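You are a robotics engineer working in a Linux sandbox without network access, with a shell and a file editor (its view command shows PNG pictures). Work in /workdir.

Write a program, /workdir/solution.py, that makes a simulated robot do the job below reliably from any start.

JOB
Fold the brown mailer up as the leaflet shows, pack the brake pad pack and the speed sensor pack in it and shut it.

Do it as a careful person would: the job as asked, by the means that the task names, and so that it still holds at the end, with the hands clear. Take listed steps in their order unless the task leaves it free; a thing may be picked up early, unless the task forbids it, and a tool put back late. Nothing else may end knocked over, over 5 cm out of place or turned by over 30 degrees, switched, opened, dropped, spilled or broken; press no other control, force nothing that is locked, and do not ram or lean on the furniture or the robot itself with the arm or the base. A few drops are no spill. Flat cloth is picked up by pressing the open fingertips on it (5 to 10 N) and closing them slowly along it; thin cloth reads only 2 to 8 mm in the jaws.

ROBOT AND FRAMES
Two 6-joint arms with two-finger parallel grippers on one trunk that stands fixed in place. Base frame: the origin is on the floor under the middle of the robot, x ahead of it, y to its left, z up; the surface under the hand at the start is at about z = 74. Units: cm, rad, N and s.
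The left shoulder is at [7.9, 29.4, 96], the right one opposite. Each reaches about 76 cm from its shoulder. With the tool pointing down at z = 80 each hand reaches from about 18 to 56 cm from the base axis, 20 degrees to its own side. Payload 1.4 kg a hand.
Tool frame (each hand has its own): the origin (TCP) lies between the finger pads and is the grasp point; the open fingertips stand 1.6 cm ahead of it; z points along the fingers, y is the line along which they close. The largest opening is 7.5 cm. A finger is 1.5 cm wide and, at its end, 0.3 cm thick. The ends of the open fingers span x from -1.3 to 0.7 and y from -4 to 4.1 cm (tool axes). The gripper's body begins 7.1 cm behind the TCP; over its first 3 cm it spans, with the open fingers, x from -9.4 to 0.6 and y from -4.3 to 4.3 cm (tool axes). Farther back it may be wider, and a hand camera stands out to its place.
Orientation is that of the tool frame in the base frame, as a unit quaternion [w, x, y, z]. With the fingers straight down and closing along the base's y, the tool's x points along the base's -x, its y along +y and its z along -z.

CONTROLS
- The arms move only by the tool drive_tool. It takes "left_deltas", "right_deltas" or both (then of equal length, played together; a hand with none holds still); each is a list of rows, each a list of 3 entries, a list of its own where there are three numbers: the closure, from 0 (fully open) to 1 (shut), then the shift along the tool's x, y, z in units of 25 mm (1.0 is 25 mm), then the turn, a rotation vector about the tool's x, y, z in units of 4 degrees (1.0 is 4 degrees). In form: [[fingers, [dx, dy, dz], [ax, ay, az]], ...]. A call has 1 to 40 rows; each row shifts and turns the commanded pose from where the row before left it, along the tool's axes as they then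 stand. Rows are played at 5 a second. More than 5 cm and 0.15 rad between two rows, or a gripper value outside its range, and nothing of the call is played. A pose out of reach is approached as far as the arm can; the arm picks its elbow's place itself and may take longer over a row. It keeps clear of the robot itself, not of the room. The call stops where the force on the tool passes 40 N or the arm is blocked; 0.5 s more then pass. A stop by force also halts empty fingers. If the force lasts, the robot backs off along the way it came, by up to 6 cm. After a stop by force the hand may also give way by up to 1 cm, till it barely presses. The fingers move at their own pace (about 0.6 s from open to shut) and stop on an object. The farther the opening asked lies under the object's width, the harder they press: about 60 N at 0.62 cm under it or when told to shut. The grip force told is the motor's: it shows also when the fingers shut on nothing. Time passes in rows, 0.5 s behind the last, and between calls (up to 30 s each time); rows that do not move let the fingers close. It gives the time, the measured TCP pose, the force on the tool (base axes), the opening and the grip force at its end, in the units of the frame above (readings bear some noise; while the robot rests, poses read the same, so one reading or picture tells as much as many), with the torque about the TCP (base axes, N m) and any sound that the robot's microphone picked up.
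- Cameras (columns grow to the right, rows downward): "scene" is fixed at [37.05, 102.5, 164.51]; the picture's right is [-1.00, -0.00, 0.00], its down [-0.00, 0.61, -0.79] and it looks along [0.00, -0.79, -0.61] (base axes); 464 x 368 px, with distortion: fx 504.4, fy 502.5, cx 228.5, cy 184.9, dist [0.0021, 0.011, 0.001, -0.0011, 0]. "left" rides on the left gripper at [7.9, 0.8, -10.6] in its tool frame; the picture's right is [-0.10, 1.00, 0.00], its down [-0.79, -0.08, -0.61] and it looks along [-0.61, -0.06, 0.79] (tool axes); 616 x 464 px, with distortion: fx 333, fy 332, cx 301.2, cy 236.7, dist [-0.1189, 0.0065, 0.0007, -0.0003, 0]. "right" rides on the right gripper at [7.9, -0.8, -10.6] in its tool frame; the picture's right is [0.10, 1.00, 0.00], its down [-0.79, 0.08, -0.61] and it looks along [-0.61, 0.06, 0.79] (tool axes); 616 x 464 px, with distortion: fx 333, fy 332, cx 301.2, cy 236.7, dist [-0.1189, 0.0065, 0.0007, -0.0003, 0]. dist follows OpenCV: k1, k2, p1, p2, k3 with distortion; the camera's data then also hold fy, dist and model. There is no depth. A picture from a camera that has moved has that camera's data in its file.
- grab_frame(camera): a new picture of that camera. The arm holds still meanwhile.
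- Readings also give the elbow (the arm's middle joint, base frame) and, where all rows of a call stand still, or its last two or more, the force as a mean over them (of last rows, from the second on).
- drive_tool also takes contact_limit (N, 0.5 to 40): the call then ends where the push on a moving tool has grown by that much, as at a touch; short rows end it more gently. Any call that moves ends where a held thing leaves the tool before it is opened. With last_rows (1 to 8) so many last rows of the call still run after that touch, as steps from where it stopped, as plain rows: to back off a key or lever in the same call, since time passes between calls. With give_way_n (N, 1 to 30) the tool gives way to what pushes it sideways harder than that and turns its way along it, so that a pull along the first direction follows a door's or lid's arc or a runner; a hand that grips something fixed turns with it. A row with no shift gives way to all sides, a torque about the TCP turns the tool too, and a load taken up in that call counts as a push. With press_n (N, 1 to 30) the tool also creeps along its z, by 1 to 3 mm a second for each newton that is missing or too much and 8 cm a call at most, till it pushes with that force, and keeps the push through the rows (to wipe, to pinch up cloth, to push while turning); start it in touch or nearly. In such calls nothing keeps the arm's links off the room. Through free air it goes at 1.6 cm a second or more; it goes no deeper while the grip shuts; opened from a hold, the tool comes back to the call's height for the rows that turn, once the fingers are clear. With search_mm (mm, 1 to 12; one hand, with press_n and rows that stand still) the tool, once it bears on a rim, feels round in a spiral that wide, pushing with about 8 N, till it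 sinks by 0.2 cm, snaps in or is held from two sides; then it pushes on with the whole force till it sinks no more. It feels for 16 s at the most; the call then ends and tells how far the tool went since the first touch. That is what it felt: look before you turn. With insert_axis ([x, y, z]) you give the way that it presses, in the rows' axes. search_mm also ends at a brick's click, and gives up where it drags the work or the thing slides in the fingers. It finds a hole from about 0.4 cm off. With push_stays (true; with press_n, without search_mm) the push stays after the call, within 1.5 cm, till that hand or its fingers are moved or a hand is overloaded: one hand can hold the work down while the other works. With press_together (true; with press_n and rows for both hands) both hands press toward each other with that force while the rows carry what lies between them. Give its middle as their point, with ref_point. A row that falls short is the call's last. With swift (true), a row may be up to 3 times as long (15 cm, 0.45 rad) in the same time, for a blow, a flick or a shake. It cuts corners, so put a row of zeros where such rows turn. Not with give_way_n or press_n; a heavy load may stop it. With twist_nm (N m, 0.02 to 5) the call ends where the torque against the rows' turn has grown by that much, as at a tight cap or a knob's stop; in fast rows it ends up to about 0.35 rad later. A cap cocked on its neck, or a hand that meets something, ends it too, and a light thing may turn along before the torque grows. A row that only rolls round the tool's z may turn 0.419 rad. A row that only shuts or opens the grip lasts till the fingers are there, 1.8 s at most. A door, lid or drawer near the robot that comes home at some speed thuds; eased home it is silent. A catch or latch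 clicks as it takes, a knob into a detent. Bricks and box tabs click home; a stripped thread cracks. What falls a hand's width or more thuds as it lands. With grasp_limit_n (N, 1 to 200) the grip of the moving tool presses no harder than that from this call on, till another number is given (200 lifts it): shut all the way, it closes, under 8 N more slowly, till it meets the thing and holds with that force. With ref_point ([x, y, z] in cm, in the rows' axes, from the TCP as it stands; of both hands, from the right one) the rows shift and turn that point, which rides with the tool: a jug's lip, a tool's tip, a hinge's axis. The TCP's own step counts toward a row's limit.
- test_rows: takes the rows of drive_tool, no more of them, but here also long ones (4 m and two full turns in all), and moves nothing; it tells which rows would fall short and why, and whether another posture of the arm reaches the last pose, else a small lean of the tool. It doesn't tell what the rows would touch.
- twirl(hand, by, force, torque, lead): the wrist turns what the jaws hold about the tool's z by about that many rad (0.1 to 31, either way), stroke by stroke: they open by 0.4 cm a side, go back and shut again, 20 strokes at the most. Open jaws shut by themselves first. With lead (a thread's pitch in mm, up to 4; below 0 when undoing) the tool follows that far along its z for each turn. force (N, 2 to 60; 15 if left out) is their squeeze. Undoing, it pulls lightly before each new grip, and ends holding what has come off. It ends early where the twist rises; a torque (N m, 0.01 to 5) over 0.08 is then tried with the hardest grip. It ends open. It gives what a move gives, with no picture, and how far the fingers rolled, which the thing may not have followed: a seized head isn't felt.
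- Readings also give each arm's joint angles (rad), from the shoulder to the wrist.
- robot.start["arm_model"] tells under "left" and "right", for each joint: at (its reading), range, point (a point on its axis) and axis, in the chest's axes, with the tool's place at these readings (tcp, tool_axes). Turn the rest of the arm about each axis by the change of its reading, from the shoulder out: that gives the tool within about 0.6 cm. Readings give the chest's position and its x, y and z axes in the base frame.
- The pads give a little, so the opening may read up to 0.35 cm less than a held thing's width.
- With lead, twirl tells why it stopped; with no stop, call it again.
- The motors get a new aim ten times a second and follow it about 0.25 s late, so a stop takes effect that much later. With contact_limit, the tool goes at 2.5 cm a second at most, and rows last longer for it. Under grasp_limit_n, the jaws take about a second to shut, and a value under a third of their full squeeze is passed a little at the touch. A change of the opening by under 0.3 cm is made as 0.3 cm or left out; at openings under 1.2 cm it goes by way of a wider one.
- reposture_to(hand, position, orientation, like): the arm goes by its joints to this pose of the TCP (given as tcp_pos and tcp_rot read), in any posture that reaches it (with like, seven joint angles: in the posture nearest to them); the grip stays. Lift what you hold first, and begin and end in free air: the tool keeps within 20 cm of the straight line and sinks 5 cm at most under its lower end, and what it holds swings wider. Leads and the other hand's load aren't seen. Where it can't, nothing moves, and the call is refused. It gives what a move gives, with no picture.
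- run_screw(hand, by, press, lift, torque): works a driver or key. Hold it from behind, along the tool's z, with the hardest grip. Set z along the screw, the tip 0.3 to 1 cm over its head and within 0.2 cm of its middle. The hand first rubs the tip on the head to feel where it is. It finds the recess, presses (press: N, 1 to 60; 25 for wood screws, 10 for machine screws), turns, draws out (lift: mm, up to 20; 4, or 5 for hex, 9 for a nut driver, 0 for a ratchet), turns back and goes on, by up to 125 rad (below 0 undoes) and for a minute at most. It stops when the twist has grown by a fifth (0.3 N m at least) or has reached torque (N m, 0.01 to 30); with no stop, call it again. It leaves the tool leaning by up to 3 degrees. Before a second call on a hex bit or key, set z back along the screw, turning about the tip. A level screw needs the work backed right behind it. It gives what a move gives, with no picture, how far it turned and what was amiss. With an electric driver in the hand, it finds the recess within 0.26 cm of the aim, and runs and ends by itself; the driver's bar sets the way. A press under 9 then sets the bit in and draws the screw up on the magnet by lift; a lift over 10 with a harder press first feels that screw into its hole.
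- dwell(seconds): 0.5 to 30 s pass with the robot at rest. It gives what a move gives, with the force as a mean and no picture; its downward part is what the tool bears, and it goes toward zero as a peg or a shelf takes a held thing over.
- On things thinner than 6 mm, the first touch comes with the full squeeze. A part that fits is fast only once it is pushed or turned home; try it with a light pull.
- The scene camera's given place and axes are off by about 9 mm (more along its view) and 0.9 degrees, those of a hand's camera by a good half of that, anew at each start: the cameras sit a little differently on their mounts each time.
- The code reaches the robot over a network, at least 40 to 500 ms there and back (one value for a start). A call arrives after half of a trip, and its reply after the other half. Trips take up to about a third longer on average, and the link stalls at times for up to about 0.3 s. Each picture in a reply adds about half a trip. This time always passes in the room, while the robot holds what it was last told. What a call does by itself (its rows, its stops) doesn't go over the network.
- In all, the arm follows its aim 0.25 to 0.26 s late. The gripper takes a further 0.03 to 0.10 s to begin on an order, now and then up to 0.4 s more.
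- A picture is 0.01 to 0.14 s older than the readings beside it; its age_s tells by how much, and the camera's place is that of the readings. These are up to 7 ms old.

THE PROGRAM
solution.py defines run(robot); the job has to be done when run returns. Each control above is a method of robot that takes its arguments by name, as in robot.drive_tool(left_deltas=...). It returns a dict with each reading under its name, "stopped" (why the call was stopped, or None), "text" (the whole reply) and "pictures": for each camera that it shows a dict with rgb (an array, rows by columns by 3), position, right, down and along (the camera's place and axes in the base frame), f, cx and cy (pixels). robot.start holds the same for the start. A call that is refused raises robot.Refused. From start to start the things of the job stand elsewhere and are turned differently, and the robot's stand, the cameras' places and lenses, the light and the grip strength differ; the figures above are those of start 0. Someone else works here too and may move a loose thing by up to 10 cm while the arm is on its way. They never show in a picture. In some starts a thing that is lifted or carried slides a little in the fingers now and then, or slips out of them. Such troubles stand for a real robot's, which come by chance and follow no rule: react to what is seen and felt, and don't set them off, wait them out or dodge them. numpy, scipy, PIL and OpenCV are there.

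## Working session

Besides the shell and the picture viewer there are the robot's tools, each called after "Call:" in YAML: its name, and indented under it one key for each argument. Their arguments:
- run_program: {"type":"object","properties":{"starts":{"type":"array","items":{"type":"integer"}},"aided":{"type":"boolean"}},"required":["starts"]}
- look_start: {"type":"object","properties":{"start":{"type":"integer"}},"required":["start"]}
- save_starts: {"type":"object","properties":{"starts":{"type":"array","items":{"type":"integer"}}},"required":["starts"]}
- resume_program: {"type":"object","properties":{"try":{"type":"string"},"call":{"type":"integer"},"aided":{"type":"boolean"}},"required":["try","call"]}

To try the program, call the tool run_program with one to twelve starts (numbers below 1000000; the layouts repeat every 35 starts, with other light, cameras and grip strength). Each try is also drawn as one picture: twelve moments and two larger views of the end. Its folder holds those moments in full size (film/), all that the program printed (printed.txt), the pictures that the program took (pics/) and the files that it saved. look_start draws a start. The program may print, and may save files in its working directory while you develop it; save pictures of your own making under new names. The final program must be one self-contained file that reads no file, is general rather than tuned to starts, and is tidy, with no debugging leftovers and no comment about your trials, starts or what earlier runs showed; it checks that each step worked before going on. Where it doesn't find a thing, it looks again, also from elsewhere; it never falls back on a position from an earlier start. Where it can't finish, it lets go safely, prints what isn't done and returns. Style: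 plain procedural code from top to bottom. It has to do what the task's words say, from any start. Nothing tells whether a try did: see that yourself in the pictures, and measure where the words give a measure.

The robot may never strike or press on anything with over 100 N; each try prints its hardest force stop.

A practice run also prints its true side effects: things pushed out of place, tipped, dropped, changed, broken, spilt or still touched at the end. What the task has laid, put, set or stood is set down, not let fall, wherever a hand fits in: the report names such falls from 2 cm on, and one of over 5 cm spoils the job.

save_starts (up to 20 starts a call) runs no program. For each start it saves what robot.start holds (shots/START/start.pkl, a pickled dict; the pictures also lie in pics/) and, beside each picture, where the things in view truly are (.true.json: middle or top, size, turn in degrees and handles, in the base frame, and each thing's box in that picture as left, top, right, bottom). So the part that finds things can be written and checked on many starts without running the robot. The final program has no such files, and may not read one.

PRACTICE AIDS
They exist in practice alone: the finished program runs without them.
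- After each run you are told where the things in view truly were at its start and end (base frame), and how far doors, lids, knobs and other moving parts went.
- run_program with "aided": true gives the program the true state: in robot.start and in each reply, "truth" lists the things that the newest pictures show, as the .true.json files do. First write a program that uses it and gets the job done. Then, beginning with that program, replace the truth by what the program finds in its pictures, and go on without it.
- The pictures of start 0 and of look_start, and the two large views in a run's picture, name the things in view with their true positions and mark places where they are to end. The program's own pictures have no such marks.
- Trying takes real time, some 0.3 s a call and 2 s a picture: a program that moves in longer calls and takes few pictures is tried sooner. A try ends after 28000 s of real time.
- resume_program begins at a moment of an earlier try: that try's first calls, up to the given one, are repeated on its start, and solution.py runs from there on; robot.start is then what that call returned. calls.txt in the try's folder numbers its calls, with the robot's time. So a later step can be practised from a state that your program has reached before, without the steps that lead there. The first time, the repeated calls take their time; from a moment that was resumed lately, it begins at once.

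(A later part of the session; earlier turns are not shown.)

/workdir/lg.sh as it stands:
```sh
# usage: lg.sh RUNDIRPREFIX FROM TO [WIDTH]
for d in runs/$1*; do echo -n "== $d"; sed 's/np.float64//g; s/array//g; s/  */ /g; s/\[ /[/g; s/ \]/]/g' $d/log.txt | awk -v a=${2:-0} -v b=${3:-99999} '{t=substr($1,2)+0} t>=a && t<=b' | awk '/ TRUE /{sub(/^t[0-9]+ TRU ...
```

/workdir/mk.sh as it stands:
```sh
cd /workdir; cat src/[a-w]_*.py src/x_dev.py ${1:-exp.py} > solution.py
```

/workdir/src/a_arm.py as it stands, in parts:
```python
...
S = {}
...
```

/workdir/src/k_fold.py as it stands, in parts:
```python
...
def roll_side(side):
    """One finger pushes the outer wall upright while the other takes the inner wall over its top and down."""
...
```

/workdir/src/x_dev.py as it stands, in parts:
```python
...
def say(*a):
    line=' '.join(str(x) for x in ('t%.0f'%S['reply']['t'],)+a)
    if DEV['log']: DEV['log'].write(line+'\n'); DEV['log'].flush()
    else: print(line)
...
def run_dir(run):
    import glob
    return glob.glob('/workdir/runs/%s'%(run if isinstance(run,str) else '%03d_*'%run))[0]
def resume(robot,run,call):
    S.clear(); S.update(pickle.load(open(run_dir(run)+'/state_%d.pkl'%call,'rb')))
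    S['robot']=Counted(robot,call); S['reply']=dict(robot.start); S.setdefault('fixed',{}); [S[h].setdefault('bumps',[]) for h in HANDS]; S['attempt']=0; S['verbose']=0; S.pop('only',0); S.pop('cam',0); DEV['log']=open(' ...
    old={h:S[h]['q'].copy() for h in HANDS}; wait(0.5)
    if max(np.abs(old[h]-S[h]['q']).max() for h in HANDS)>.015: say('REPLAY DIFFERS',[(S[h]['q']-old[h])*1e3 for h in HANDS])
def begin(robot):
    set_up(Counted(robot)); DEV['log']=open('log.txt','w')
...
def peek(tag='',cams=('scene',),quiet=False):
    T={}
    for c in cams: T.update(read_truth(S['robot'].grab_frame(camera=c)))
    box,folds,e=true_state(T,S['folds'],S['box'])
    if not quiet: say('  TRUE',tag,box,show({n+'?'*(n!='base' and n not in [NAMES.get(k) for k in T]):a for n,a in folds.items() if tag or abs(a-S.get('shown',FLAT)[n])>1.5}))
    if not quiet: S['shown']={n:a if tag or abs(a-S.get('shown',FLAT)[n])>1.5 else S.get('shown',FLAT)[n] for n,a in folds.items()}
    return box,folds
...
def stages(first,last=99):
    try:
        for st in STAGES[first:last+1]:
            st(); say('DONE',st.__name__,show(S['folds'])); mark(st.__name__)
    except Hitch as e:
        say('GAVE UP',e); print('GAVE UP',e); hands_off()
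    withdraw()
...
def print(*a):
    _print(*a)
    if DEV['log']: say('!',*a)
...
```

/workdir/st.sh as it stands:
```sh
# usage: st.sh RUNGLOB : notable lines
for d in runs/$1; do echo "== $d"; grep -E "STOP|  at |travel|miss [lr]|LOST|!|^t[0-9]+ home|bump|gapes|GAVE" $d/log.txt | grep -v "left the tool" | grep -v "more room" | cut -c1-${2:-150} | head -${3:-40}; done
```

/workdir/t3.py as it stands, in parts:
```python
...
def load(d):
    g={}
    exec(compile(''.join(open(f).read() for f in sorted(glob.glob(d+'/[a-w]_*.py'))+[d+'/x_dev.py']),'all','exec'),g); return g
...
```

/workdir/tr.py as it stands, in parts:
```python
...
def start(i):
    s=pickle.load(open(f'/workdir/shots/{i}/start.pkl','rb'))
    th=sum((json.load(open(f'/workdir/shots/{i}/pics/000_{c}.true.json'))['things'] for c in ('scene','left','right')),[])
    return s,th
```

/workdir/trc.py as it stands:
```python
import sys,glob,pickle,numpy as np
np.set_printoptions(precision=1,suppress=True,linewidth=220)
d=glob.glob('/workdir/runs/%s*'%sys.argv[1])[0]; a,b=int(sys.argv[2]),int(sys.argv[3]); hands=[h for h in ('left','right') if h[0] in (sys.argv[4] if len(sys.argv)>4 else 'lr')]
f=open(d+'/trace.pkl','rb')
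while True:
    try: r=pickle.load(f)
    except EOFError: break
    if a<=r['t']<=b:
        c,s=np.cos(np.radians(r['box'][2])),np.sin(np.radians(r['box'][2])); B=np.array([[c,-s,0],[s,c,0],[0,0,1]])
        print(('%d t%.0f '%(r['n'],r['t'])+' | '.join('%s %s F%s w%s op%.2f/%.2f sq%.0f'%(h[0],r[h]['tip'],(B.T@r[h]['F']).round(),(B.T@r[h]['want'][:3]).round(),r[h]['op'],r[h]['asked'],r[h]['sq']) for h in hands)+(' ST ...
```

```bash
cd /workdir; sh st.sh "163_start78" 150 24; sh st.sh "163_start43" 150 10; sh st.sh "163_start63" 150 16
```

```text
== runs/163_start78
t4 miss r 3.32 [ 52. -39. -30. 106. -59. -73.] [-3. 27. 78. 73.  2. 39.]
t8 STOP row 6 (right hand): the arm was blocked (upper arm on something outside) 
t8   at right [ 39.1 -23.1  94.6] [-160.9  -23.1   20.6] q [0.3 0.3 1.5 1.2 0.  0.5] F [-6.5 -3.  -2.6] want [0. 0. 0.] the commanded pose is now the 
t8 bump right [ 25.3  32.6 149.7 123.9   3.9  53.2]
t10 STOP row 4 (right hand): the arm was blocked (upper arm on something outside) 
t10   at right [ 41.1 -28.4  93.8] [-158.9  -28.4   19.8] q [0.1 0.4 1.4 1.3 0.  0.6] F [4.  0.4 0.2] want [0. 0. 0.] the commanded pose is now the me
t10 bump right [  9.8  43.8 138.1 129.3   2.6  58.1]
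t179 STOP row 26 (right hand): the arm was blocked (forearm on something outside) 
t179   at right [ 59.5 -10.8  83.8] [-11.3  13.5   9.8] q [ 0.3  1.   0.8  0.9  0.1 -0.7] F [4.9 1.8 1.6] want [0. 0. 0.] he commanded pose is now the
t184 ! turn the blank: the right arm was stopped on its way
t291 miss r 4.50 [-49.  79.  14. -10.  -2.  -3.] [11. 56. 48. 70. 51. -1.]
t298 miss r 3.02 [ 47. -58.   6.  -1. -31.   4.] [41. 25. 94. 39. -0. 86.]
t554 STOP row 30 (right hand): the arm was blocked (forearm on something outside) 
t554   at right [ 51.5 -16.   83.1] [16.2  6.2  9.1] q [ 0.1  0.8  1.4  0.9  0.3 -1.5] F [1.4 1.3 0.6] want [0. 0. 0.] he commanded pose is now the me
t560 ! stand the front wall up: the right arm was stopped on its way
t560 home [ 46.5   6.  -90. ] 0.6770651685371216
t623 STOP row 26 (right hand): the arm was blocked (forearm on something outside) 
t623   at right [56.5 -9.  91.5] [15.  10.4 17.5] q [0.2 0.9 0.8 1.  0.7 0.3] F [3.8 1.  1.7] want [0. 0. 0.] he commanded pose is now the measured on
t631 ! fold the back ear: the right arm was stopped on its way
t669 STOP row 26 (right hand): the arm was blocked 
t669   at right [54.2 -9.3 89.5] [15.   8.4 15.5] q [0.2 0.9 0.9 1.  0.7 0.3] F [4.7 1.6 1.2] want [0. 0. 0.] asured one
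t676 ! fold the back ear: the right arm was stopped on its way
t715 STOP row 26 (right hand): the arm was blocked (forearm on something outside) 
t715   at right [52.7 -9.  92.2] [14.7  6.9 18.2] q [0.2 0.9 0.9 1.  0.8 0.2] F [5.2 0.2 0.8] want [0. 0. 0.] he commanded pose is now the measured on
== runs/163_start43
t280 STOP row 19 (left hand): the force on the tool passed its limit at 40 N (the reading 
t280   at left [49.2  3.6 74.7] [3.  9.4 0.7] q [-0.3  1.2  0.9  0.9 -0.5  0.8] F [ 6.7 -0.5  3. ] want [  0.   0. -20.] adings are from after the sto
t511 home [ 45.   0. -82.] 0.7091146196637835
t1180 home [ 43.   0. -82.] 0.7051708253903275
t1281 gapes []
t1404 gapes [0.8 2.7]
t1475 gapes [-2.  -2.4]
== runs/163_start63
t253 miss l 4.05 [-291. -137.   55.  -28.  286.  233.] [ 36.   4.  89.  85. -16. -13.]
t278 miss l 3.73 [ -78. -145.  110. -223.  183.  295.] [ 23.  29. 100.  87. -69.  46.]
t284 miss r 3.45 [  19.    2.  -12.   35. -214. -123.] [-27.  21. 107.  72.  71. -56.]
t284  obs147 lr 0.11 LOST [42.1 -5.3 25.7] err[-12.6  -1.9   6.5] front=68/44 back=66/42 base=0/41 cpu2
t288 STOP  ['as far as the arm can: row 1 (row 1: joint 4 at its end (1 is at the shoulder); short by 2.9 cm and 0.105 rad)']
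t288   at right [ 40.2 -27.  102.3] [-11.2 -18.8  28.3] q [-0.5  0.4  1.9  1.3  1.2 -1. ] F [-5.   9.  -0.4] want [0. 0. 0.] 
t288 STOP  ['as far as the arm can: row 1 (row 1: joint 4 at its end (1 is at the shoulder); short by 2.3 cm and 0.122 rad)']
t288   at right [ 40.2 -27.  102.3] [-11.2 -18.8  28.3] q [-0.5  0.4  1.9  1.3  1.2 -1. ] F [-5.   8.3 -1. ] want [0. 0. 0.] 
t289 STOP  [' as far as the arm can: row 1 (row 1: joint 4 at its end (1 is at the shoulder); short by 1.9 cm and 0.07 rad)']
t289   at right [ 40.2 -27.  102.3] [-11.2 -18.8  28.3] q [-0.5  0.4  1.9  1.3  1.2 -1. ] F [-6.   7.5 -1.1] want [0. 0. 0.] 
t290 STOP  ['as far as the arm can: row 1 (row 1: joint 4 at its end (1 is at the shoulder); short by 0.9 cm and 0.087 rad)']
t290   at right [ 40.2 -27.  102.3] [-11.2 -18.8  28.3] q [-0.5  0.4  1.9  1.3  1.2 -1. ] F [-5.   7.9  0.1] want [0. 0. 0.] 
t291 STOP  [' as far as the arm can: row 1 (row 1: joint 4 at its end (1 is at the shoulder); short by 1.9 cm and 0.07 rad)']
t291   at right [ 40.2 -27.  102.3] [-11.2 -18.8  28.3] q [-0.5  0.4  1.9  1.3  1.2 -1. ] F [-5.1  7.2 -0.1] want [0. 0. 0.] 
t292 STOP  ['as far as the arm can: row 1 (row 1: joint 4 at its end (1 is at the shoulder); short by 1.1 cm and 0.087 rad)']
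t292   at right [ 40.3 -27.1 102.3] [-11.1 -18.8  28.3] q [-0.5  0.4  1.9  1.3  1.2 -1. ] F [-5.2  7.5  0.1] want [0. 0. 0.] 
```

```bash
cd /workdir && sed -n '/^def raise_side/,$p' src/k_fold.py; grep -E "DONE|home|plan|STOP|  at |!|bump|knock" runs/163_start118/log.txt | grep -v "left the tool" | awk '/DONE fold_ears/{f=1} f' | cut -c1-170 | head -60
```

```text
def raise_side(side):
    """The box is lifted for a finger to get under a side flap, which it then swings up."""
    def wedge(x, z, angle, force=0.0, **more):
        a = np.radians(angle)
        return flap_stop(side, x, z, 52, 0, (angle, 0, 0), push=(-force * np.sin(a), force * np.cos(a)), **more)

    under = [wedge(26, 4, 0), wedge(23, 1.2, 0), wedge(18.8, 1.2, 0, exact=0.3)]
    swing = [wedge(*at, step=1) for at in ((17, 3.2, 35, 2), (14.5, 4, 52, 3), (12, 4.4, 66, 4))]
    swing += [wedge(10.2, 4.6, 83, 5, step=1, pause=2), wedge(12, 4.4, 66), wedge(15, 4, 52), wedge(23, 5, 50)]
    plan = while_held(under + swing, straddles([1, 0, 0], range(-40, 41, 10)), side)
    follow(plan, under[:2])
    go(S["hold"], [hold_stop(down=0), hold_stop(down=0, box=np.r_[S["box"], 4.5])])
    go(plan, under[2:])
    go(S["hold"], [hold_stop(down=0, exact=0.15), hold_stop()])
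    go(plan, swing)
    S["folds"]["outer" + MARK[side]] = 45


def on_ear(side, back, out=0.0, down=0.0, **more):
    name = "back ear" + MARK[side]
    return riding(name, [side * (11.2 + out), 7.9 + out, MID], {"back": back}, force=[0, 0, -down, 0, -0.035 * side * down, 0],
                  grip=(name,), sway=0.03, **more)


def on_wall(side, out=0.0, down=0.0, **more):
    names = [name + MARK[side] for name in ("outer", "top", "inner", "front ear", "back ear")]
    return stop([8.98 * side, -0.5 * out, 3 + out], force=[0, 0, -down, 0, -0.02 * side * down, 0], grip=names, sway=0.03, **more)


def rolled(side):
    return S["folds"]["top" + MARK[side]] + S["folds"]["inner" + MARK[side]] > 165 and S["folds"]["outer" + MARK[side]] > 83


def squeezing(side, z, opening, down=0.0):
    return flap_stop(side, 9.4, z, 0, opening, (90, 85, 95), push=(-1.5, -down), step=0.3, pause=0.4, near=3.0)


def leading(side, angle, opening, push=0.0):
    """The inner fingertip stays on one spot of a side flap while it swings up."""
    a, tilt = np.radians(angle), np.radians(58)
    x, z = 9.45 + 9.8 * np.cos(a) + opening * np.cos(tilt), 9.8 * np.sin(a) - opening * np.sin(tilt)
    folds = [max(angle + 8, S["folds"]["outer" + MARK[side]])] + [S["folds"][name + MARK[side]] for name in ("top", "inner")]
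    return flap_stop(side, x, z, 58, opening, folds, push=(-push, 0), step=0.8)


def seat_tabs(plan, side):
    """The rolled wall is stroked downward under a light pinch, until its tabs click into their slots."""
    for gap, first in ((1.0, 1.0), (0.92, 0.5), (0.9, 0.9), (1.0, 0.5), (0.85, 0.85), (0.95, 0.95)):
        for way in ([(3.0, first, 0)], [(0.9, gap, 4)], [(0.9, gap, 8)], [(1.1, gap, 0), (1.1, 1.4, 0), (3.0, 1.4, 0)]):
            if not S["clicks"]:
                go(plan, [squeezing(side, *at) for at in way])
    let_go(plan["hand"], 3.0)


def astride_wall():
    return shifted(straddles([1, 0, 0], range(-45, 46, 5), 40), [(0, y, 0, (0.5 - y) / 15) for y in (0.5, 0, -1)])


def steady_across(side, way, options):
    """Plans a way at one side wall while the other hand holds the box by the far side, and has it take that hold."""
    back = S["folds"]["back"]
    if rolled(-side):
        reach = [on_wall(-side, 6, opening=4), on_wall(-side, opening=4, exact=0.15), on_wall(-side, rows=4, pause=0.2)]
        held, choices = [on_wall(-side, down=14)] * 2, astride_wall()
    else:
        reach = [on_ear(-side, back, 5.5, opening=3), on_ear(-side, back, opening=3, exact=0.15), on_ear(-side, back, rows=4, pause=0.2)]
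        held = [on_ear(-side, angle, down=down) for angle, down in ((back, 6), (max(back, 79), 12), (87, 12))]
        choices = shifted(grips([0, -1], [side * p for p in range(25, 61, 5)], side * 30), [(0, 0, 0, 0)])
    plan = choose([dict(s, folds=dict(s["folds"], back=max(back, 88))) for s in way], options, held[-1:] * len(way) + reach, choices)
    follow(plan["other"], reach + held[:-1])
    S["folds"].update(held[-2].get("folds", {}))
    return plan, held[-1:]


def roll_side(side):
    """One finger pushes the outer wall upright while the other takes the inner wall over its top and down."""
    release()
    flap = [name + MARK[side] for name in ("outer", "top", "inner")]
    if rolled(side):
        lead = [flap_stop(side, 11.1, z, 0, 4.5, (90, 85, 95), exact=exact) for z, exact in ((9, 0), (7, 0.2))]
        roll = [flap_stop(side, 11.1, 3.0, 0, 4.5, (90, 85, 95), step=1, near=2.0)]
    else:
        first = leading(side, S["folds"][flap[0]] - 17, 2.0)
        lead = [dict(first, tip=first["tip"] + [6 * side, 0, 2]), first]
        lead += [leading(side, *at) for at in ((45, 4, 0.5), (60, 5.5, 1), (75, 6.6, 1.5), (88, 7.2, 2)) if at[0] > S["folds"][flap[0]] - 10]
        roll = [flap_stop(side, x, z, tilt, w, angles, push=(-f, -d), step=0.8, exact=0.3, mend=2.0, near=3.0) for x, z, tilt, w, angles, f, d in (
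            (11.3, 3.3, 58, 7, (90, 20, 12), 1, 0), (9.7, 3.0, 57, 6.5, (90, 35, 20), 1.5, 0.5), (9.6, 3.0, 45, 5.8, (90, 60, 20), 2, 1),
            (9.6, 3.0, 32, 5.1, (90, 85, 20), 2.5, 1), (9.55, 2.8, 16, 4.3, (90, 95, 35), 2.5, 1), (9.5, 2.3, 2, 3.3, (90, 95, 55), 2.5, 1))]
    plan, upright = steady_across(side, lead + roll + [squeezing(side, 1.5, 1.7, 12)], astride_wall())
    follow(plan, lead)
    go(plan["other"], upright)
    go(plan, roll)
    S["clicks"] = 0
    go(plan, [squeezing(side, z, w, down) for z, w, down in ((2.4, 2.5, 0), (2.7, 1.9, -2), (3.0, 1.4, -3))])
    seat_tabs(plan, side)
    let_go(plan["other"]["hand"], 3.5)
    S["folds"].update(zip(flap, (90, 82, 98) if S["clicks"] else (55, 50, 40)), back=87)
t1030 DONE fold_ears front=91 back=56 fe+=99 be+=90 wing+=8 fe-=94 be-=85 inner-=2
t1030 plan left 1.00 [0. 0. 0.] tilt10 az90 | [6. 0. 0.] tilt90 az110
t1076 home [  43.   24. -109.] 0.6040519540882532
t1076 ! raise a side wall: the hands need more room for this
t1076 plan left 1.00 [0. 0. 0.] tilt90 az90 
t1121 MARK bring the box home call 458
t1121 plan right 0.53 [0. 0. 0.] tilt10 az90 | [-6.  0.  0.] tilt90 az80
t1204 home [  45.   21. -109.] 0.515696712664559
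t1204 ! lock a side wall: the hands need more room for this
t1204 plan left 1.00 [0. 0. 0.] tilt90 az90 
t1248 MARK bring the box home call 510
t1248 home [  48.5   17.  -120. ] 0.37087581381860346
t1248 ! lock a side wall: the hands need more room for this
t1248 plan left 1.00 [0. 0. 0.] tilt90 az90 
t1288 MARK bring the box home call 531
t1288 plan right 0.37 [0.  0.5 0. ] tilt45 az90 | [0. 0. 0.] tilt90 az-40
t1343 ! lock a side wall: the right hand was held up
t1372 plan left 1.00 [0. 0. 0.] tilt90 az90 
t1400 MARK bring the box home call 586
t1400 plan right 0.33 [0.  0.5 0. ] tilt45 az90 | [0. 0. 0.] tilt90 az-40
t1456 ! lock a side wall: the right hand was held up
t1481 plan left 1.00 [0. 0. 0.] tilt90 az90 
t1504 MARK bring the box home call 637
t1504 plan right 0.38 [0.  0.5 0. ] tilt45 az90 | [0. 0. 0.] tilt90 az-40
t1528 STOP  [" as the arm can: row 16 (row 16: the arm can't take that pose from this posture; short by 1.7 cm and 0.07 rad)"]
t1528   at right [ 13.3 -14.8 124.4] [ 45.3 -14.7  50.4] q [ 1.6 -0.8  1.4  1.2 -0.4  0.2] F [ 1.7  0.6 -3.2] want [0. 0. 0.] 
t1532 ! lock a side wall: the right arm was stopped on its way
t1544 plan right 0.53 [0. 0. 0.] tilt45 az90 | [0. 0. 0.] tilt90 az-40
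t1618 ! lock a side wall: the right hand was held up
t1642 ! GAVE UP could not lock a side wall
```

```bash
cd /workdir && python3 trc.py 163_start118 1315 1345 r | cut -c1-170 | tail -14; sh lg.sh 163_start118 1290 1375 170; echo; grep -E "DONE|home|plan|STOP|  at |!|bump|knock|obs" runs/163_start188/log.txt | grep -v "left the tool" | awk '/DONE fold_ears/{f=1} f' | cut -c1-190 | tail -22
```

```text
546 t1326 r [7.8 0.6 6] F[2 1 8] w[-2 0 -0] op6.35/6.50 sq1
547 t1327 r [7.9 0.6 5.8] F[1 3 8] w[-2 0 -0] op6.35/6.50 sq1
548 t1329 r [7.1 0.6 6] F[4 1 -0] w[-2 0 -1] op5.85/5.80 sq1
549 t1330 r [7.1 0.5 5.8] F[1 0 1] w[-2 0 -1] op5.85/5.80 sq2
550 t1332 r [7.2 0.5 5.8] F[-1 -0 4] w[-2 0 -1] op5.80/5.80 sq2
551 t1332 r [7.2 0.5 5.6] F[-1 1 5] w[-2 0 -1] op5.80/5.80 sq2
552 t1334 r [7.2 0.4 5.6] F[-1 -0 6] w[-2 0 -1] op5.80/5.80 sq3
553 t1335 r [6.8 0.6 5.6] F[12 1 4] w[-2 0 -1] op5.12/5.10 sq2
554 t1336 r [6.8 0.5 5.5] F[13 1 6] w[-2 0 -1] op5.15/5.10 sq3
555 t1338 r [6.7 0.5 6] F[0 -1 1] w[-2 0 -1] op5.12/5.10 sq0 STOP row 1 (right hand): the held thing left the tool;
556 t1340 r [6.8 0.5 5.9] F[0 -0 1] w[0 0 0] op5.12/5.10 sq0
557 t1341 r [6.4 0.4 5.2] F[15 0 6] w[-2 0 -1] op4.33/4.30 sq4
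558 t1343 r [5 -0.7 6.1] F[15 0 9] w[-2 0 -1] op3.67/3.30 sq31
559 t1345 r [6.5 -0.7 5.5] F[-15 -1 4] w[0 0 0] op3.55/3.30 sq24
== runs/163_start118
t1296 obs534 lr 0.89 [48.5 16.7 -120.7] err[-0.2 -0.7 -1.2] inner-=8/4 be+=90/87 
t1313 obs539 r 0.87 [48.6 16.7 -121.6] err[-0.1 -0.8 -1.3] inner-=8/4 inner+=10/2 top+=3/6 
t1338 STOP row 1 (right hand): the held thing left the tool 
t1343 ! lock a side wall: the right hand was held up
t1366 obs567 lr 0.90 [54.7 23.3 -137.5] err[-0.1 -1.1 -1.5] inner+=6/1 be+=90/87 inner-=8/4 cpu3 M567
t1372 plan left 1.00 [0. 0. 0.] tilt90 az90 

t983  obs382 l 0.92  [ 38.4   6.8 -87.4] err[-0.9 -0.6 -1.2] front=94/89 be+=101/97 outer-=50/46 
t992 home [  44.5   20.  -112. ] 0.7188055244174614
t992 ! raise a side wall: the hands need more room for this
t992  obs387 lr 0.95  [ 38.7   6.9 -87.6] err[-0.7 -0.5 -0.8] top-=1/6 outer-=48/45 front=89/86 
t992 plan left 1.00 [0. 0. 0.] tilt90 az90 
t1006  obs390 lr 0.93  [ 39.1   6.8 -87.9] err[-0.3 -0.7 -1.1] top-=1/6 
t1037  obs407 lr 0.91  [  44.4   20.  -111.6] err[-0.1 -0.7 -0.8] top-=1/6 
t1037 MARK bring the box home call 407
t1037 plan right 0.74 [0. 0. 0.] tilt10 az90 | [-6.  0.  0.] tilt90 az80
t1050  obs411 lr 0.91  [  44.4   19.9 -111.8] err[-0.1 -0.8 -0.9] top-=2/6 
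t1070  obs419 r 0.84  [  44.3   20.1 -111.9] err[-0.1 -0.6 -1.2] top-=2/6 
t1100  obs432 r 0.64  [  45.    21.5 -108.8] err[-0.4 -1.5 -0.6] top-=2/6 fe+=101/97 be+=103/97 outer+=54/39 
t1117 plan right 0.56 [0.  0.5 0. ] tilt40 az90 | [0. 0. 0.] tilt90 az-40
t1124  obs439 lr 0.70  [  45.4   21.8 -108.5] err[-0.2 -1.1 -0.8] top-=2/6 be+=101/97 fe+=101/97 
t1143  obs447 r 0.76  [  45.5   21.8 -109.5] err[-0.1 -0.9 -1.8] top-=2/6 inner+=2/25 outer+=50/38 
t1179 ! lock a side wall: the right hand was held up
t1181 STOP  ['of reach, approached as far as the arm can: row 2 (row 2: the arm is stretched; short by 2.5 cm and 0.052 rad)']
t1181   at right [44.4 16.4 76.1] [5.5 0.8 2.1] q [ 1.   1.5  0.3  1.  -0.7 -1.3] F [-1.2 -2.3 -0.1] want [0. 0. 0.] 
t1200  obs482 lr 0.01 LOST [  45.5   21.8 -109.5] err[ 36.   35.9 -87.3] fe+=100/89 inner+=2/76 top+=1/4 be+=101/88 back=79/71 outer-=45/50 base=0/52 cpu3
t1254  obs497 lllrrr 0.01 LOST [  45.5   21.8 -109.5] err[ 35.7  35.5 -88. ] fe+=100/89 inner+=2/75 top+=1/4 be+=101/88 back=79/71 outer-=45/50 base=0/46 cpu40
t1354  obs520 lllllrrrrr 0.00 LOST [  45.5   21.8 -109.5] err[ 35.7  35.5 -87.9] fe+=100/89 inner+=2/75 top+=1/4 be+=101/88 back=79/71 outer-=45/50 base=0/46 cpu62
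t1354 ! GAVE UP the mailer is not to be seen
```

```bash
cd /workdir && python3 trc.py 163_start118 1296 1326 r | cut -c1-110 | tail -12;  python3 trc.py 163_start118 1300 1345 l | cut -c1-110 | tail -9; echo; python3 trc.py 163_start188 1140 1190 r | cut -c1-130 | tail -32;  python3 trc.py 163_start188 1130 1185 l | cut -c1-110 | awk 'NR%4==0' | tail -9
```

```text
532 t1296 r [38.9 -12.2 29] F[1 1 -1] w[0 0 0] op7.50/7.50 sq0
535 t1299 r [38.8 -12 28.9] F[2 -0 -1] w[0 0 0] op7.50/7.50 sq0
536 t1301 r [38.8 -12 28.9] F[0 0 -1] w[0 0 0] op7.50/7.50 sq0
537 t1304 r [38.8 -12 28.9] F[1 1 0] w[0 0 0] op7.50/7.50 sq0
538 t1313 r [24.9 0 5.5] F[-1 -1 1] w[0 0 0] op2.00/2.00 sq0
540 t1318 r [10.9 0.6 8.5] F[7 1 5] w[-2 0 0] op6.97/7.20 sq0
541 t1320 r [10.8 0.6 8.5] F[7 2 4] w[-2 0 0] op7.00/7.20 sq0
542 t1321 r [9.1 0.8 7.7] F[8 1 4] w[-1 0 0] op7.00/7.00 sq0
543 t1322 r [9.4 0.8 6.3] F[8 1 6] w[-1 0 0] op7.00/7.00 sq0
544 t1324 r [8.2 0.8 6.4] F[12 -1 7] w[-2 0 -0] op6.33/6.50 sq1
545 t1325 r [7.6 0.7 6.3] F[13 1 8] w[-2 0 -0] op6.35/6.50 sq1
546 t1326 r [7.8 0.6 6] F[2 1 8] w[-2 0 -0] op6.35/6.50 sq1
551 t1332 l [-10.2 3 2.6] F[-2 3 7] w[0 0 -12] op0.20/0.00 sq54
552 t1334 l [-10.2 3 2.6] F[-3 3 7] w[0 0 -12] op0.20/0.00 sq54
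553 t1335 l [-10.2 3.1 2.7] F[-1 2 9] w[0 0 -12] op0.20/0.00 sq54
554 t1336 l [-10.2 3.1 2.7] F[-3 3 8] w[0 0 -12] op0.20/0.00 sq54
555 t1338 l [-10.5 3.2 2.7] F[-1 1 1] w[0 0 -12] op0.20/0.00 sq54 STOP row 1 (right hand): the held thing left
556 t1340 l [-10.3 3 2.6] F[-1 1 6] w[0 0 -12] op0.20/0.00 sq54
557 t1341 l [-10.4 2.9 2.5] F[-1 2 7] w[0 0 -12] op0.20/0.00 sq54
558 t1343 l [-10.7 3 2.6] F[-2 2 6] w[0 0 -12] op0.23/0.00 sq55
559 t1345 l [-10.7 3 2.6] F[-1 3 7] w[0 0 -12] op0.23/0.00 sq54

446 t1143 r [24.1 0.5 7.4] F[3 -4 5] w[0 0 0] op2.02/2.00 sq0
448 t1149 r [10.6 0.9 8] F[8 -1 5] w[-2 0 0] op7.01/7.20 sq1
449 t1150 r [10.5 0.8 8] F[8 -1 6] w[-2 0 0] op7.01/7.20 sq0
450 t1151 r [8.4 0.9 7.7] F[7 -2 5] w[-1 0 0] op7.01/7.00 sq1
451 t1152 r [8.4 0.9 7.6] F[4 0 4] w[-1 0 0] op7.01/7.00 sq0
452 t1154 r [9.2 0.6 6.7] F[0 2 6] w[-1 0 0] op7.01/7.00 sq0
453 t1155 r [9.4 0.5 6.4] F[-0 1 4] w[-1 0 0] op7.01/7.00 sq1
454 t1157 r [7.8 1.3 6.2] F[11 -1 6] w[-2 -0 -0] op6.43/6.50 sq0
455 t1158 r [7.8 1.2 6.1] F[2 2 5] w[-2 -0 -0] op6.43/6.50 sq1
456 t1159 r [7.6 0.6 6] F[1 1 6] w[-2 -0 -0] op6.44/6.50 sq1
457 t1160 r [7.6 0.2 6] F[-0 1 5] w[-2 -0 -0] op6.43/6.50 sq1
458 t1161 r [7.7 0.2 6] F[1 -1 4] w[-2 -0 -0] op6.43/6.50 sq1
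459 t1162 r [6.9 0.9 5.5] F[4 1 -2] w[-2 0 -1] op5.80/5.80 sq0
460 t1164 r [6.8 0.7 5.5] F[-5 3 -4] w[-2 0 -1] op5.80/5.80 sq1
461 t1165 r [7 0.7 5.6] F[-8 4 -3] w[-2 0 -1] op5.80/5.80 sq1
462 t1166 r [7.4 0.6 5.5] F[-8 4 -3] w[-2 0 -1] op5.80/5.80 sq1
463 t1167 r [7.6 0.5 5.3] F[-1 0 4] w[-2 0 -1] op5.80/5.80 sq2
464 t1168 r [6.4 0.7 5.2] F[14 -2 4] w[-2 0 -1] op5.10/5.10 sq1
465 t1170 r [6.5 0.7 5.2] F[-3 2 -1] w[-2 0 -1] op5.10/5.10 sq2
466 t1170 r [6.8 0.7 4.7] F[-9 2 -2] w[-2 0 -1] op5.10/5.10 sq0
467 t1172 r [7.5 0.5 4.1] F[-9 4 -2] w[-2 0 -1] op5.10/5.10 sq1
468 t1173 r [6.4 0.6 4.1] F[16 -2 3] w[-2 0 -1] op4.14/4.30 sq1
469 t1174 r [6.4 0.5 4.1] F[-10 2 1] w[-2 0 -1] op4.14/4.30 sq1
470 t1175 r [7.4 0.4 2.7] F[-13 3 -2] w[-2 0 -1] op4.14/4.30 sq0
471 t1176 r [6.6 0.6 4.2] F[5 -2 -2] w[-2 0 -1] op4.14/4.30 sq2
472 t1178 r [6.8 0.7 4.2] F[-14 1 -1] w[-2 0 -1] op4.14/4.30 sq1
473 t1179 r [4 1.1 5] F[7 -0 4] w[-2 0 -1] op3.40/3.30 sq0
474 t1181 r [5.5 0.8 2.1] F[3 -0 -0] w[0 0 0] op3.40/3.30 sq0
475 t1182 r [5.7 0.9 1.6] F[-1 0 -4] w[0 0 0] op4.70/4.70 sq0
476 t1184 r [5.6 0.9 1.7] F[0 -0 -4] w[0 0 0] op4.70/4.70 sq0
477 t1186 r [5.6 0.9 1.7] F[-0 1 -3] w[0 0 0] op4.70/4.70 sq1
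478 t1188 r [5.7 0.9 1.6] F[-1 1 -4] w[0 0 0] op4.70/4.70 sq0
446 t1143 l [-9.2 3.6 2.5] F[-2 3 8] w[0 0 -12] op0.21/0.00 sq53
451 t1152 l [-9.3 3.1 2.2] F[-1 4 7] w[0 0 -12] op0.21/0.00 sq54
455 t1158 l [-9.3 3 2.2] F[-1 4 6] w[0 0 -12] op0.21/0.00 sq54
459 t1162 l [-9.8 2.9 2.2] F[-2 4 6] w[0 0 -12] op0.21/0.00 sq54
463 t1167 l [-9.8 2.9 2.2] F[-2 3 6] w[0 0 -12] op0.21/0.00 sq54
467 t1172 l [-9.9 2.9 2.2] F[-3 3 7] w[0 0 -12] op0.21/0.00 sq54
471 t1176 l [-10.1 2.8 2.2] F[-0 1 8] w[0 0 -12] op0.21/0.00 sq54
475 t1182 l [-10.2 2.8 2.2] F[-2 3 7] w[0 0 -12] op0.21/0.00 sq54
```

```bash
cd /workdir && ls runs/163_start188/pics | grep png | awk -F_ '$1>425 && $1<490' | tr '\n' ' '; ls runs/163_start188/film; sed -n '/^def flap_stop/,/^def raise_side/p' src/k_fold.py | head -24
```

```text
432_left.png 436_left.png 437_right.png 439_left.png 440_right.png 457_left.png 458_right.png 461_left.png 462_right.png 470_right.png 484_right.png 00_0s.png
01_37s.png
02_85s.png
03_129s.png
04_197s.png
05_279s.png
06_451s.png
07_650s.png
08_869s.png
09_1023s.png
10_1213s.png
11_1396s.png
def flap_stop(side, x, z, tilt, opening, angles, push=(0, 0), **more):
    """A stop, by its outer fingertip, of a hand that leans out over a side flap and closes across it."""
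    R, names = turn("y", tilt * side), [name + MARK[side] for name in ("outer", "top", "inner")]
    folds = dict(zip(names, angles))
    for ear in ("front ear" + MARK[side], "back ear" + MARK[side]):
        folds[ear] = max(S["folds"][ear], angles[0])
        if angles[0] > 80:
            names.append(ear)
    return stop([x * side, 0, z] - R[:, 0] * side * opening / 2, R, opening, [push[0] * side, 0, push[1]], folds=folds, grip=names, **more)


def raise_side(side):
```

```bash
cd /workdir && cat > exp.py <<'E'
CASES=[('163_start118',531,3)]
def run(robot):
    if robot.start['t']<1:
        begin(robot); stages(0,0); peek('end',('left','right')); return
    def t_of(r,c): return float([l for l in open(run_dir(r)+'/calls.txt') if l.split()[0]==str(c)][0].split()[1])
    r,c,st=min(CASES,key=lambda k:abs(t_of(*k[:2])-robot.start['t']))
    resume(robot,r,c)
    S.update(verbose=2,only='right',cam=('right','scene'))
    try: roll_side(1)
    except Hitch as e: say(e)
    peek('end',('left','right','scene'))
E
sh mk.sh
```

```text
(no output)
```

Call:
resume_program:
  try: "163_start118"
  call: 531
  aided: true

```text
start 118: the program ran to its end; ended at 1368 s after 66 calls; force stops 1, the hardest at 40 N; side effects: mailer left back ear is still touched; mailer right side is still touched; mailer right inner is still touched; picture: runs/164_start118/film.png
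truly, at the start (base frame, cm): brown mailer middle [27.2, 40.3, 74.1], turned -170.0 degrees; brake pad pack middle [1.4, 56.0, 74.8], turned -91.0 degrees; brown mailer inside top [27.3, 39.9, 74.3], turned -170.0 degrees; speed sensor pack middle [40.5, 9.7, 74.8], turned -143.0 degrees; brown mailer back wall middle [28.7, 31.8, 74.1], turned to -0.0 degrees (shut 90.0, open 0.0); brown mailer left back ear middle [40.0, 34.0, 74.1], turned to 0.0 degrees (shut 90.0, open 0.0); brown mailer left outer wall middle [39.3, 42.4, 74.1], turned to -0.0 degrees (shut 90.0, open 0.0); brown mailer left wall top middle [42.5, 43.0, 74.1], turned to 0.0 degrees (shut 90.0, open 0.0); brown mailer lid middle [30.2, 23.6, 74.1], turned to -0.0 degrees (shut 90.0, open 0.0); brown mailer tuck flap middle [31.6, 15.7, 74.1], turned to -0.0 degrees (shut 90.0, open 0.0); brown mailer front wall middle [25.8, 48.7, 74.1], turned to 0.0 degrees (shut 90.0, open 0.0); brown mailer left lid wing middle [40.4, 25.3, 74.1], turned to 0.0 degrees (shut 90.0, open 0.0); brown mailer left front ear middle [37.1, 50.5, 74.1], turned to -0.0 degrees (shut 90.0, open 0.0); brown mailer left inner wall middle [45.6, 43.5, 74.1], turned to 0.0 degrees (shut 90.0, open 0.0); brown mailer right back ear middle [17.4, 30.0, 74.1], turned to 0.0 degrees (shut 90.0, open 0.0); brown mailer right outer wall middle [15.2, 38.1, 74.1], turned to -0.0 degrees (shut 90.0, open 0.0)
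truly, at the end (base frame, cm): brown mailer middle [48.5, 19.3, 74.2], turned -125.0 degrees; brake pad pack middle [1.4, 56.0, 74.8], turned -91.0 degrees; speed sensor pack middle [21.1, 63.2, 74.8], turned -116.0 degrees; brown mailer left back ear middle [56.4, 24.7, 77.1], turned to 91.8 degrees (shut 90.0, open 0.0); brown mailer right inner wall middle [44.5, 13.4, 77.7], turned to 55.0 degrees (shut 90.0, open 0.0); brown mailer right outer wall middle [43.2, 11.5, 77.1], turned to 88.2 degrees (shut 90.0, open 0.0); brown mailer right wall top middle [43.3, 11.8, 80.0], turned to 90.0 degrees (shut 90.0, open 0.0); brown mailer left outer wall middle [55.0, 28.6, 76.2], turned to 45.8 degrees (shut 90.0, open 0.0); brown mailer right front ear middle [40.6, 13.8, 77.1], turned to 89.2 degrees (shut 90.0, open 0.0); brown mailer left wall top middle [56.3, 30.5, 78.6], turned to 6.7 degrees (shut 90.0, open 0.0); brown mailer left front ear middle [50.7, 28.5, 77.1], turned to 94.9 degrees (shut 90.0, open 0.0); brown mailer left inner wall middle [57.3, 31.9, 81.2], turned to 3.7 degrees (shut 90.0, open 0.0); brown mailer right lid wing middle [47.6, 7.4, 85.5], turned to 10.8 degrees (shut 90.0, open 0.0); brown mailer left lid wing middle [59.6, 24.2, 85.5], turned to 0.1 degrees (shut 90.0, open 0.0); brown mailer back wall middle [53.3, 16.0, 77.1], turned to 86.6 degrees (shut 90.0, open 0.0); brown mailer front wall middle [43.7, 22.7, 77.0], turned to 84.5 degrees (shut 90.0, open 0.0)
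truly, parts that move: brown mailer back wall turns from 90 (shut) to 0 (open) degrees: -0 at the start, -0 to 135.9 on the way, 86.6 at the end; brown mailer left back ear turns from 90 (shut) to 0 (open) degrees: 0 at the start, -1.7 to 154.2 on the way, 91.8 at the end; brown mailer left outer wall turns from 90 (shut) to 0 (open) degrees: -0 at the start, -1.1 to 90.6 on the way, 45.8 at the end; brown mailer left wall top turns from 90 (shut) to 0 (open) degrees: 0 at the start, 0 to 7.6 on the way, 6.7 at the end; brown mailer lid turns from 90 (shut) to 0 (open) degrees: -0 at the start, -0.2 to 1.5 on the way, -0.2 at the end; brown mailer tuck flap turns from 90 (shut) to 0 (open) degrees: -0 at the start, -0 to -0 on the way, -0 at the end; brown mailer front wall turns from 90 (shut) to 0 (open) degrees: 0 at the start, -13.7 to 145.5 on the way, 84.5 at the end; brown mailer left lid wing turns from 90 (shut) to 0 (open) degrees: 0 at the start, 0 to 0.1 on the way, 0.1 at the end
```

```bash
cd /workdir && grep -v "before settle" runs/164_start118/log.txt | cut -c1-150 | tail -42; ls runs/164_start118/pics | grep right.png | tr '\n' ' '
```

```text
t1291 plan right 0.37 [0.  0.5 0. ] tilt45 az90 | [0. 0. 0.] tilt90 az-40
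t1297  obs535 lr 0.90  [  48.6   16.7 -120.7] err[-0.1 -0.7 -1.2] inner-=8/4 be+=91/87 
t1319  obs545 r 0.86  [  48.7   16.6 -121.8] err[ 0.2 -0.8 -1.1] inner-=8/4 inner+=9/2 top+=3/6 
t1322 [18.6  0.5  3.7] r tip [18.2  0.6  4.5] F [3.8 1.2 5.7] op 2.0 0.1
t1322   TRUE  [  48.5   17.4 -120.6] front?=82 back=79 fe+=97 be+=87 wing+?=9 outer+=47 top+=6 inner+=2 fe-=95 be-=86 outer-=46 top-=7 inner-=4
t1325 [17.4  0.5  5.2] r tip [16.8  0.6  6.4] F [ 1.2  2.2 -4.6] op 4.0 0.1
t1325   TRUE  [  48.5   17.4 -120.6] outer+=51
t1327 [15.8  0.5  6.2] r tip [15.3  0.5  6.7] F [ 2.8  2.2 -4.3] op 5.55 0.1
t1327   TRUE  [  48.5   17.5 -120.7] outer+=63
t1329 [13.7  0.5  6.7] r tip [12.9  0.3  7.9] F [6.2 1.5 3.1] op 6.62 0.0
t1329   TRUE  [  48.5   17.5 -120.8] outer+=79
t1332 [11.7  0.5  6.7] r tip [10.9  0.4  8.3] F [ 7.3 -0.3  4.5] op 7.03 0.1
t1332   TRUE  [  48.5   17.6 -120.9] be+=89 outer+=89 top+=9 inner+=4
t1336 [9.4 0.5 6.3] r tip [8.5 0.6 8.4] F [8.8 0.2 5.7] op 7.05 0.7
t1336   TRUE  [  48.5   17.6 -121. ] back?=86 outer+=90 top+=20 inner+=13
t1343 [7.9 0.5 5.7] r tip [7.7 0.3 6. ] F [-0.  -0.1  1. ] op 6.47 0.5
t1343   TRUE  [  48.4   18.3 -124.2] be+=95 top+=42 inner+=14 be-=90
t1349 [7.5 0.5 5.1] r tip [7.5 0.5 5.2] F [-4.3  1.4  0.9] op 5.8 1.2
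t1349   TRUE  [  48.4   18.7 -124.8] be+=91 top+=64
t1355 [7.4 0.5 4.4] r tip [6.9 0.4 4.8] F [-8.1 -0.3 -2.3] op 5.12 0.4
t1355   TRUE  [  48.4   18.8 -124.9] top+=82
t1363 [7.5 0.5 3.4] r tip [6.8 0.5 3.9] F [11.1  1.3  3.5] op 4.22 0.8
t1363   TRUE  [  48.5   19.2 -124.4] front?=84 fe+=91 be+=89 outer+=88 top+=88 inner+=38 be-=91
t1366 [7.9 0.5 2.4] r tip [4.5 0.5 5.8] F [14.5  0.5  6.5] op 3.17 0.4
t1366   TRUE  [  48.6   19.3 -124.7] front?=86 fe+=89 top+=92 inner+=58
t1366 the right hand was held up
t1366   TRUE end [  48.6   19.3 -124.7] front=84 back=87 fe+=89 be+?=91 wing+=11 outer+=88 top+=90 inner+=55 fe-=95 be-=92 outer-=46 top-=7 inner-=4
587_right.png 591_right.png 601_right.png 603_right.png 606_right.png 609_right.png 612_right.png 615_right.png 619_right.png 626_right.png 632_right.png 639_right.png 646_right.png 649_right.png 652_right.png 
```

```bash
cd /workdir && python3 - <<'E'
import pickle,numpy as np
np.set_printoptions(suppress=True,linewidth=200,precision=2)
f=open('runs/164_start118/trace.pkl','rb')
while 1:
    try: d=pickle.load(f)
    except EOFError: break
    r=d['right']
    if d['t']>1320: print('%.0f'%d['t'],r['q'],((r['aim']-r['q'])*1e3).round().astype(int),r['tip'].round(1),r['F'].round())
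E
```

```text
1322 [ 0.98  0.7   2.53 -1.24 -0.72 -1.59] [  6  34 -15  29 -18 -15] [18.2  0.6  4.5] [-1. -4.  6.]
1325 [ 0.98  0.63  2.48 -1.14 -0.72 -1.58] [  3 -11 -13  17  19  21] [16.8  0.6  6.4] [ 1. -2. -5.]
1327 [ 0.98  0.63  2.42 -1.06 -0.72 -1.58] [  4  -9 -12  18  27  -8] [15.3  0.5  6.7] [ 0. -4. -4.]
1329 [ 0.99  0.63  2.33 -0.98 -0.73 -1.6 ] [  4  32 -12  19  -4 -15] [12.9  0.3  7.9] [-2. -6.  3.]
1332 [ 0.98  0.66  2.24 -0.93 -0.72 -1.59] [ -4  38 -19  20  27  18] [10.9  0.4  8.3] [-4. -6.  4.]
1334 [ 0.98  0.66  2.24 -0.92 -0.72 -1.59] [ -4  38 -17  12  27  18] [10.9  0.4  8.2] [-5. -6.  4.]
1336 [ 0.99  0.71  2.13 -0.89 -0.73 -1.59] [  9  45 -17  44 -15  -8] [8.5 0.6 8.4] [-4. -8.  6.]
1339 [ 0.99  0.76  2.05 -0.8  -0.75 -1.59] [ 11  45 -20  13  18  -2] [7.8 1.1 7. ] [ -3. -10.   4.]
1340 [ 1.    0.77  2.05 -0.81 -0.74 -1.59] [  9  50  11 -16  46  -2] [7.8 0.7 6.3] [ 0. -2.  6.]
1341 [ 0.99  0.78  2.05 -0.81 -0.73 -1.59] [-3 49 14 19 50 -2] [7.7 0.2 6. ] [-1. -1.  7.]
1342 [ 0.99  0.77  2.05 -0.81 -0.72 -1.59] [ -5 -17  16  24  43  -5] [7.7 0.4 6. ] [ 2.  4. -6.]
1343 [ 0.99  0.77  2.05 -0.8  -0.72 -1.59] [-7 22 19 23 39 -2] [7.7 0.3 6. ] [-0.  0.  1.]
1345 [ 0.99  0.76  1.88 -0.42 -0.74 -1.58] [  5  17 -17  24   1  15] [7.1 0.7 5.7] [-3. -6.  2.]
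1347 [ 0.99  0.76  1.87 -0.41 -0.74 -1.58] [ 8 20 17 27  3 19] [7.1 0.7 5.7] [1. 1. 1.]
1348 [ 0.99  0.76  1.87 -0.41 -0.74 -1.58] [10 21 28 30  5 19] [7.1 0.7 5.6] [4. 3. 2.]
1349 [ 1.    0.76  1.89 -0.42 -0.73 -1.58] [ 8 21 27 35 33 17] [7.5 0.5 5.2] [3. 3. 1.]
1351 [ 0.99  0.8   1.63 -0.01 -0.74 -1.57] [  5  39 -23   3  -3  11] [6.8 0.5 5.3] [ -6. -11.   3.]
1352 [ 0.99  0.8   1.63 -0.   -0.74 -1.57] [ 5 52 12  7 -8 13] [6.8 0.5 5.3] [-2. -5.  6.]
1353 [ 0.99  0.81  1.63 -0.01 -0.74 -1.57] [  5  54  21  19 -13  15] [6.9 0.5 4.9] [-1. -4.  6.]
1354 [ 1.    0.82  1.63 -0.01 -0.74 -1.57] [  2  52  29  28 -12  15] [6.9 0.3 4.7] [-3. -6.  6.]
1355 [ 0.99  0.81  1.63 -0.01 -0.75 -1.57] [ -3 -19  40  35  -7  13] [6.9 0.4 4.8] [ 4.  7. -2.]
1358 [ 0.99  0.98  1.19  0.52 -0.74 -1.56] [  5  38  -5 -13  -3   9] [6.4 0.5 4.7] [ -7. -14.   3.]
1360 [ 1.    0.98  1.19  0.52 -0.75 -1.56] [ 8 46 30 -7 -3 11] [6.5 0.6 4.6] [-1. -3.  5.]
1361 [ 1.    0.99  1.21  0.5  -0.76 -1.56] [ 7 51 35 19  5 11] [6.6 0.5 4.1] [2. 1. 7.]
1362 [ 1.    0.99  1.22  0.49 -0.75 -1.56] [ 0 56 33 52 40  9] [6.8 0.6 3.9] [0. 0. 5.]
1363 [ 1.    1.    1.19  0.52 -0.75 -1.56] [-2 49  2 55 48  9] [6.8 0.5 3.9] [ -5. -10.   4.]
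1366 [ 1.    1.29  0.5   1.03 -0.75 -1.57] [ 3 63 16 42  7 -2] [4.5 0.5 5.8] [ -7. -13.   6.]
```

```bash
cd /workdir && cat > t8.py <<'E'
import pickle,numpy as np,glob
np.set_printoptions(suppress=True,linewidth=200,precision=0)
R=[]
for p in glob.glob('runs/1[56][39]_*/trace.pkl'):
    f=open(p,'rb'); prev=None
    while 1:
        try: d=pickle.load(f)
        except EOFError: break
        for h in ('left','right'):
            r=d[h]
            if prev and not d['stopped'] and not r['want'].any() and not prev[h]['want'].any() and r['tip'][2]>1 and r['sq']<3:
                q=r['q']; dq=q-prev[h]['q']
                pitch=q[1]+q[2]+q[3]-np.pi; w=-np.sin(pitch)*(7.4+5.6*np.cos(q[4])); e=w+50.4*np.sin(q[1]+q[2]-.24); s=e+92.4*np.sin(q[1])
                R.append(np.r_[s,e,(r['aim']-q)*1e3,dq*1e3])
        prev=d
R=np.array(R); print(len(R))
for j,col in ((1,0),(2,1)):
  for lo,hi in ((-50,20),(20,40),(40,60),(60,80),(80,100),(100,115),(115,130),(130,160)):
    m=(R[:,col]>lo)&(R[:,col]<=hi)&(np.abs(R[:,8+j])>8)
    out=[]
    for sg in (1,-1):
        x=R[m&(R[:,2+j]*sg>8)&(R[:,8+j]*sg>0),2+j]
        out.append((len(x),np.percentile(x,[25,50,75]) if len(x) else None))
    print(j,lo,hi,out)
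E
python3 t8.py
```

```text
18569
1 -50 20 [(2, array([14., 14., 14.])), (5, array([-15., -14., -12.]))]
1 20 40 [(0, None), (51, array([-25., -20., -15.]))]
1 40 60 [(164, array([11., 15., 18.])), (515, array([-24., -20., -15.]))]
1 60 80 [(655, array([14., 18., 22.])), (1180, array([-30., -26., -23.]))]
1 80 100 [(569, array([18., 22., 24.])), (359, array([-33., -30., -26.]))]
1 100 115 [(433, array([22., 25., 29.])), (128, array([-38., -34., -30.]))]
1 115 130 [(420, array([23., 27., 32.])), (87, array([-40., -36., -32.]))]
1 130 160 [(78, array([22., 27., 33.])), (9, array([-50., -44., -44.]))]
2 -50 20 [(36, array([10., 12., 16.])), (0, None)]
2 20 40 [(204, array([10., 13., 16.])), (123, array([-24., -20., -16.]))]
2 40 60 [(1740, array([12., 15., 19.])), (2023, array([-26., -20., -15.]))]
2 60 80 [(3, array([16., 18., 18.])), (1, array([-18., -18., -18.]))]
2 80 100 [(0, None), (0, None)]
2 100 115 [(0, None), (0, None)]
2 115 130 [(0, None), (0, None)]
2 130 160 [(0, None), (0, None)]
```

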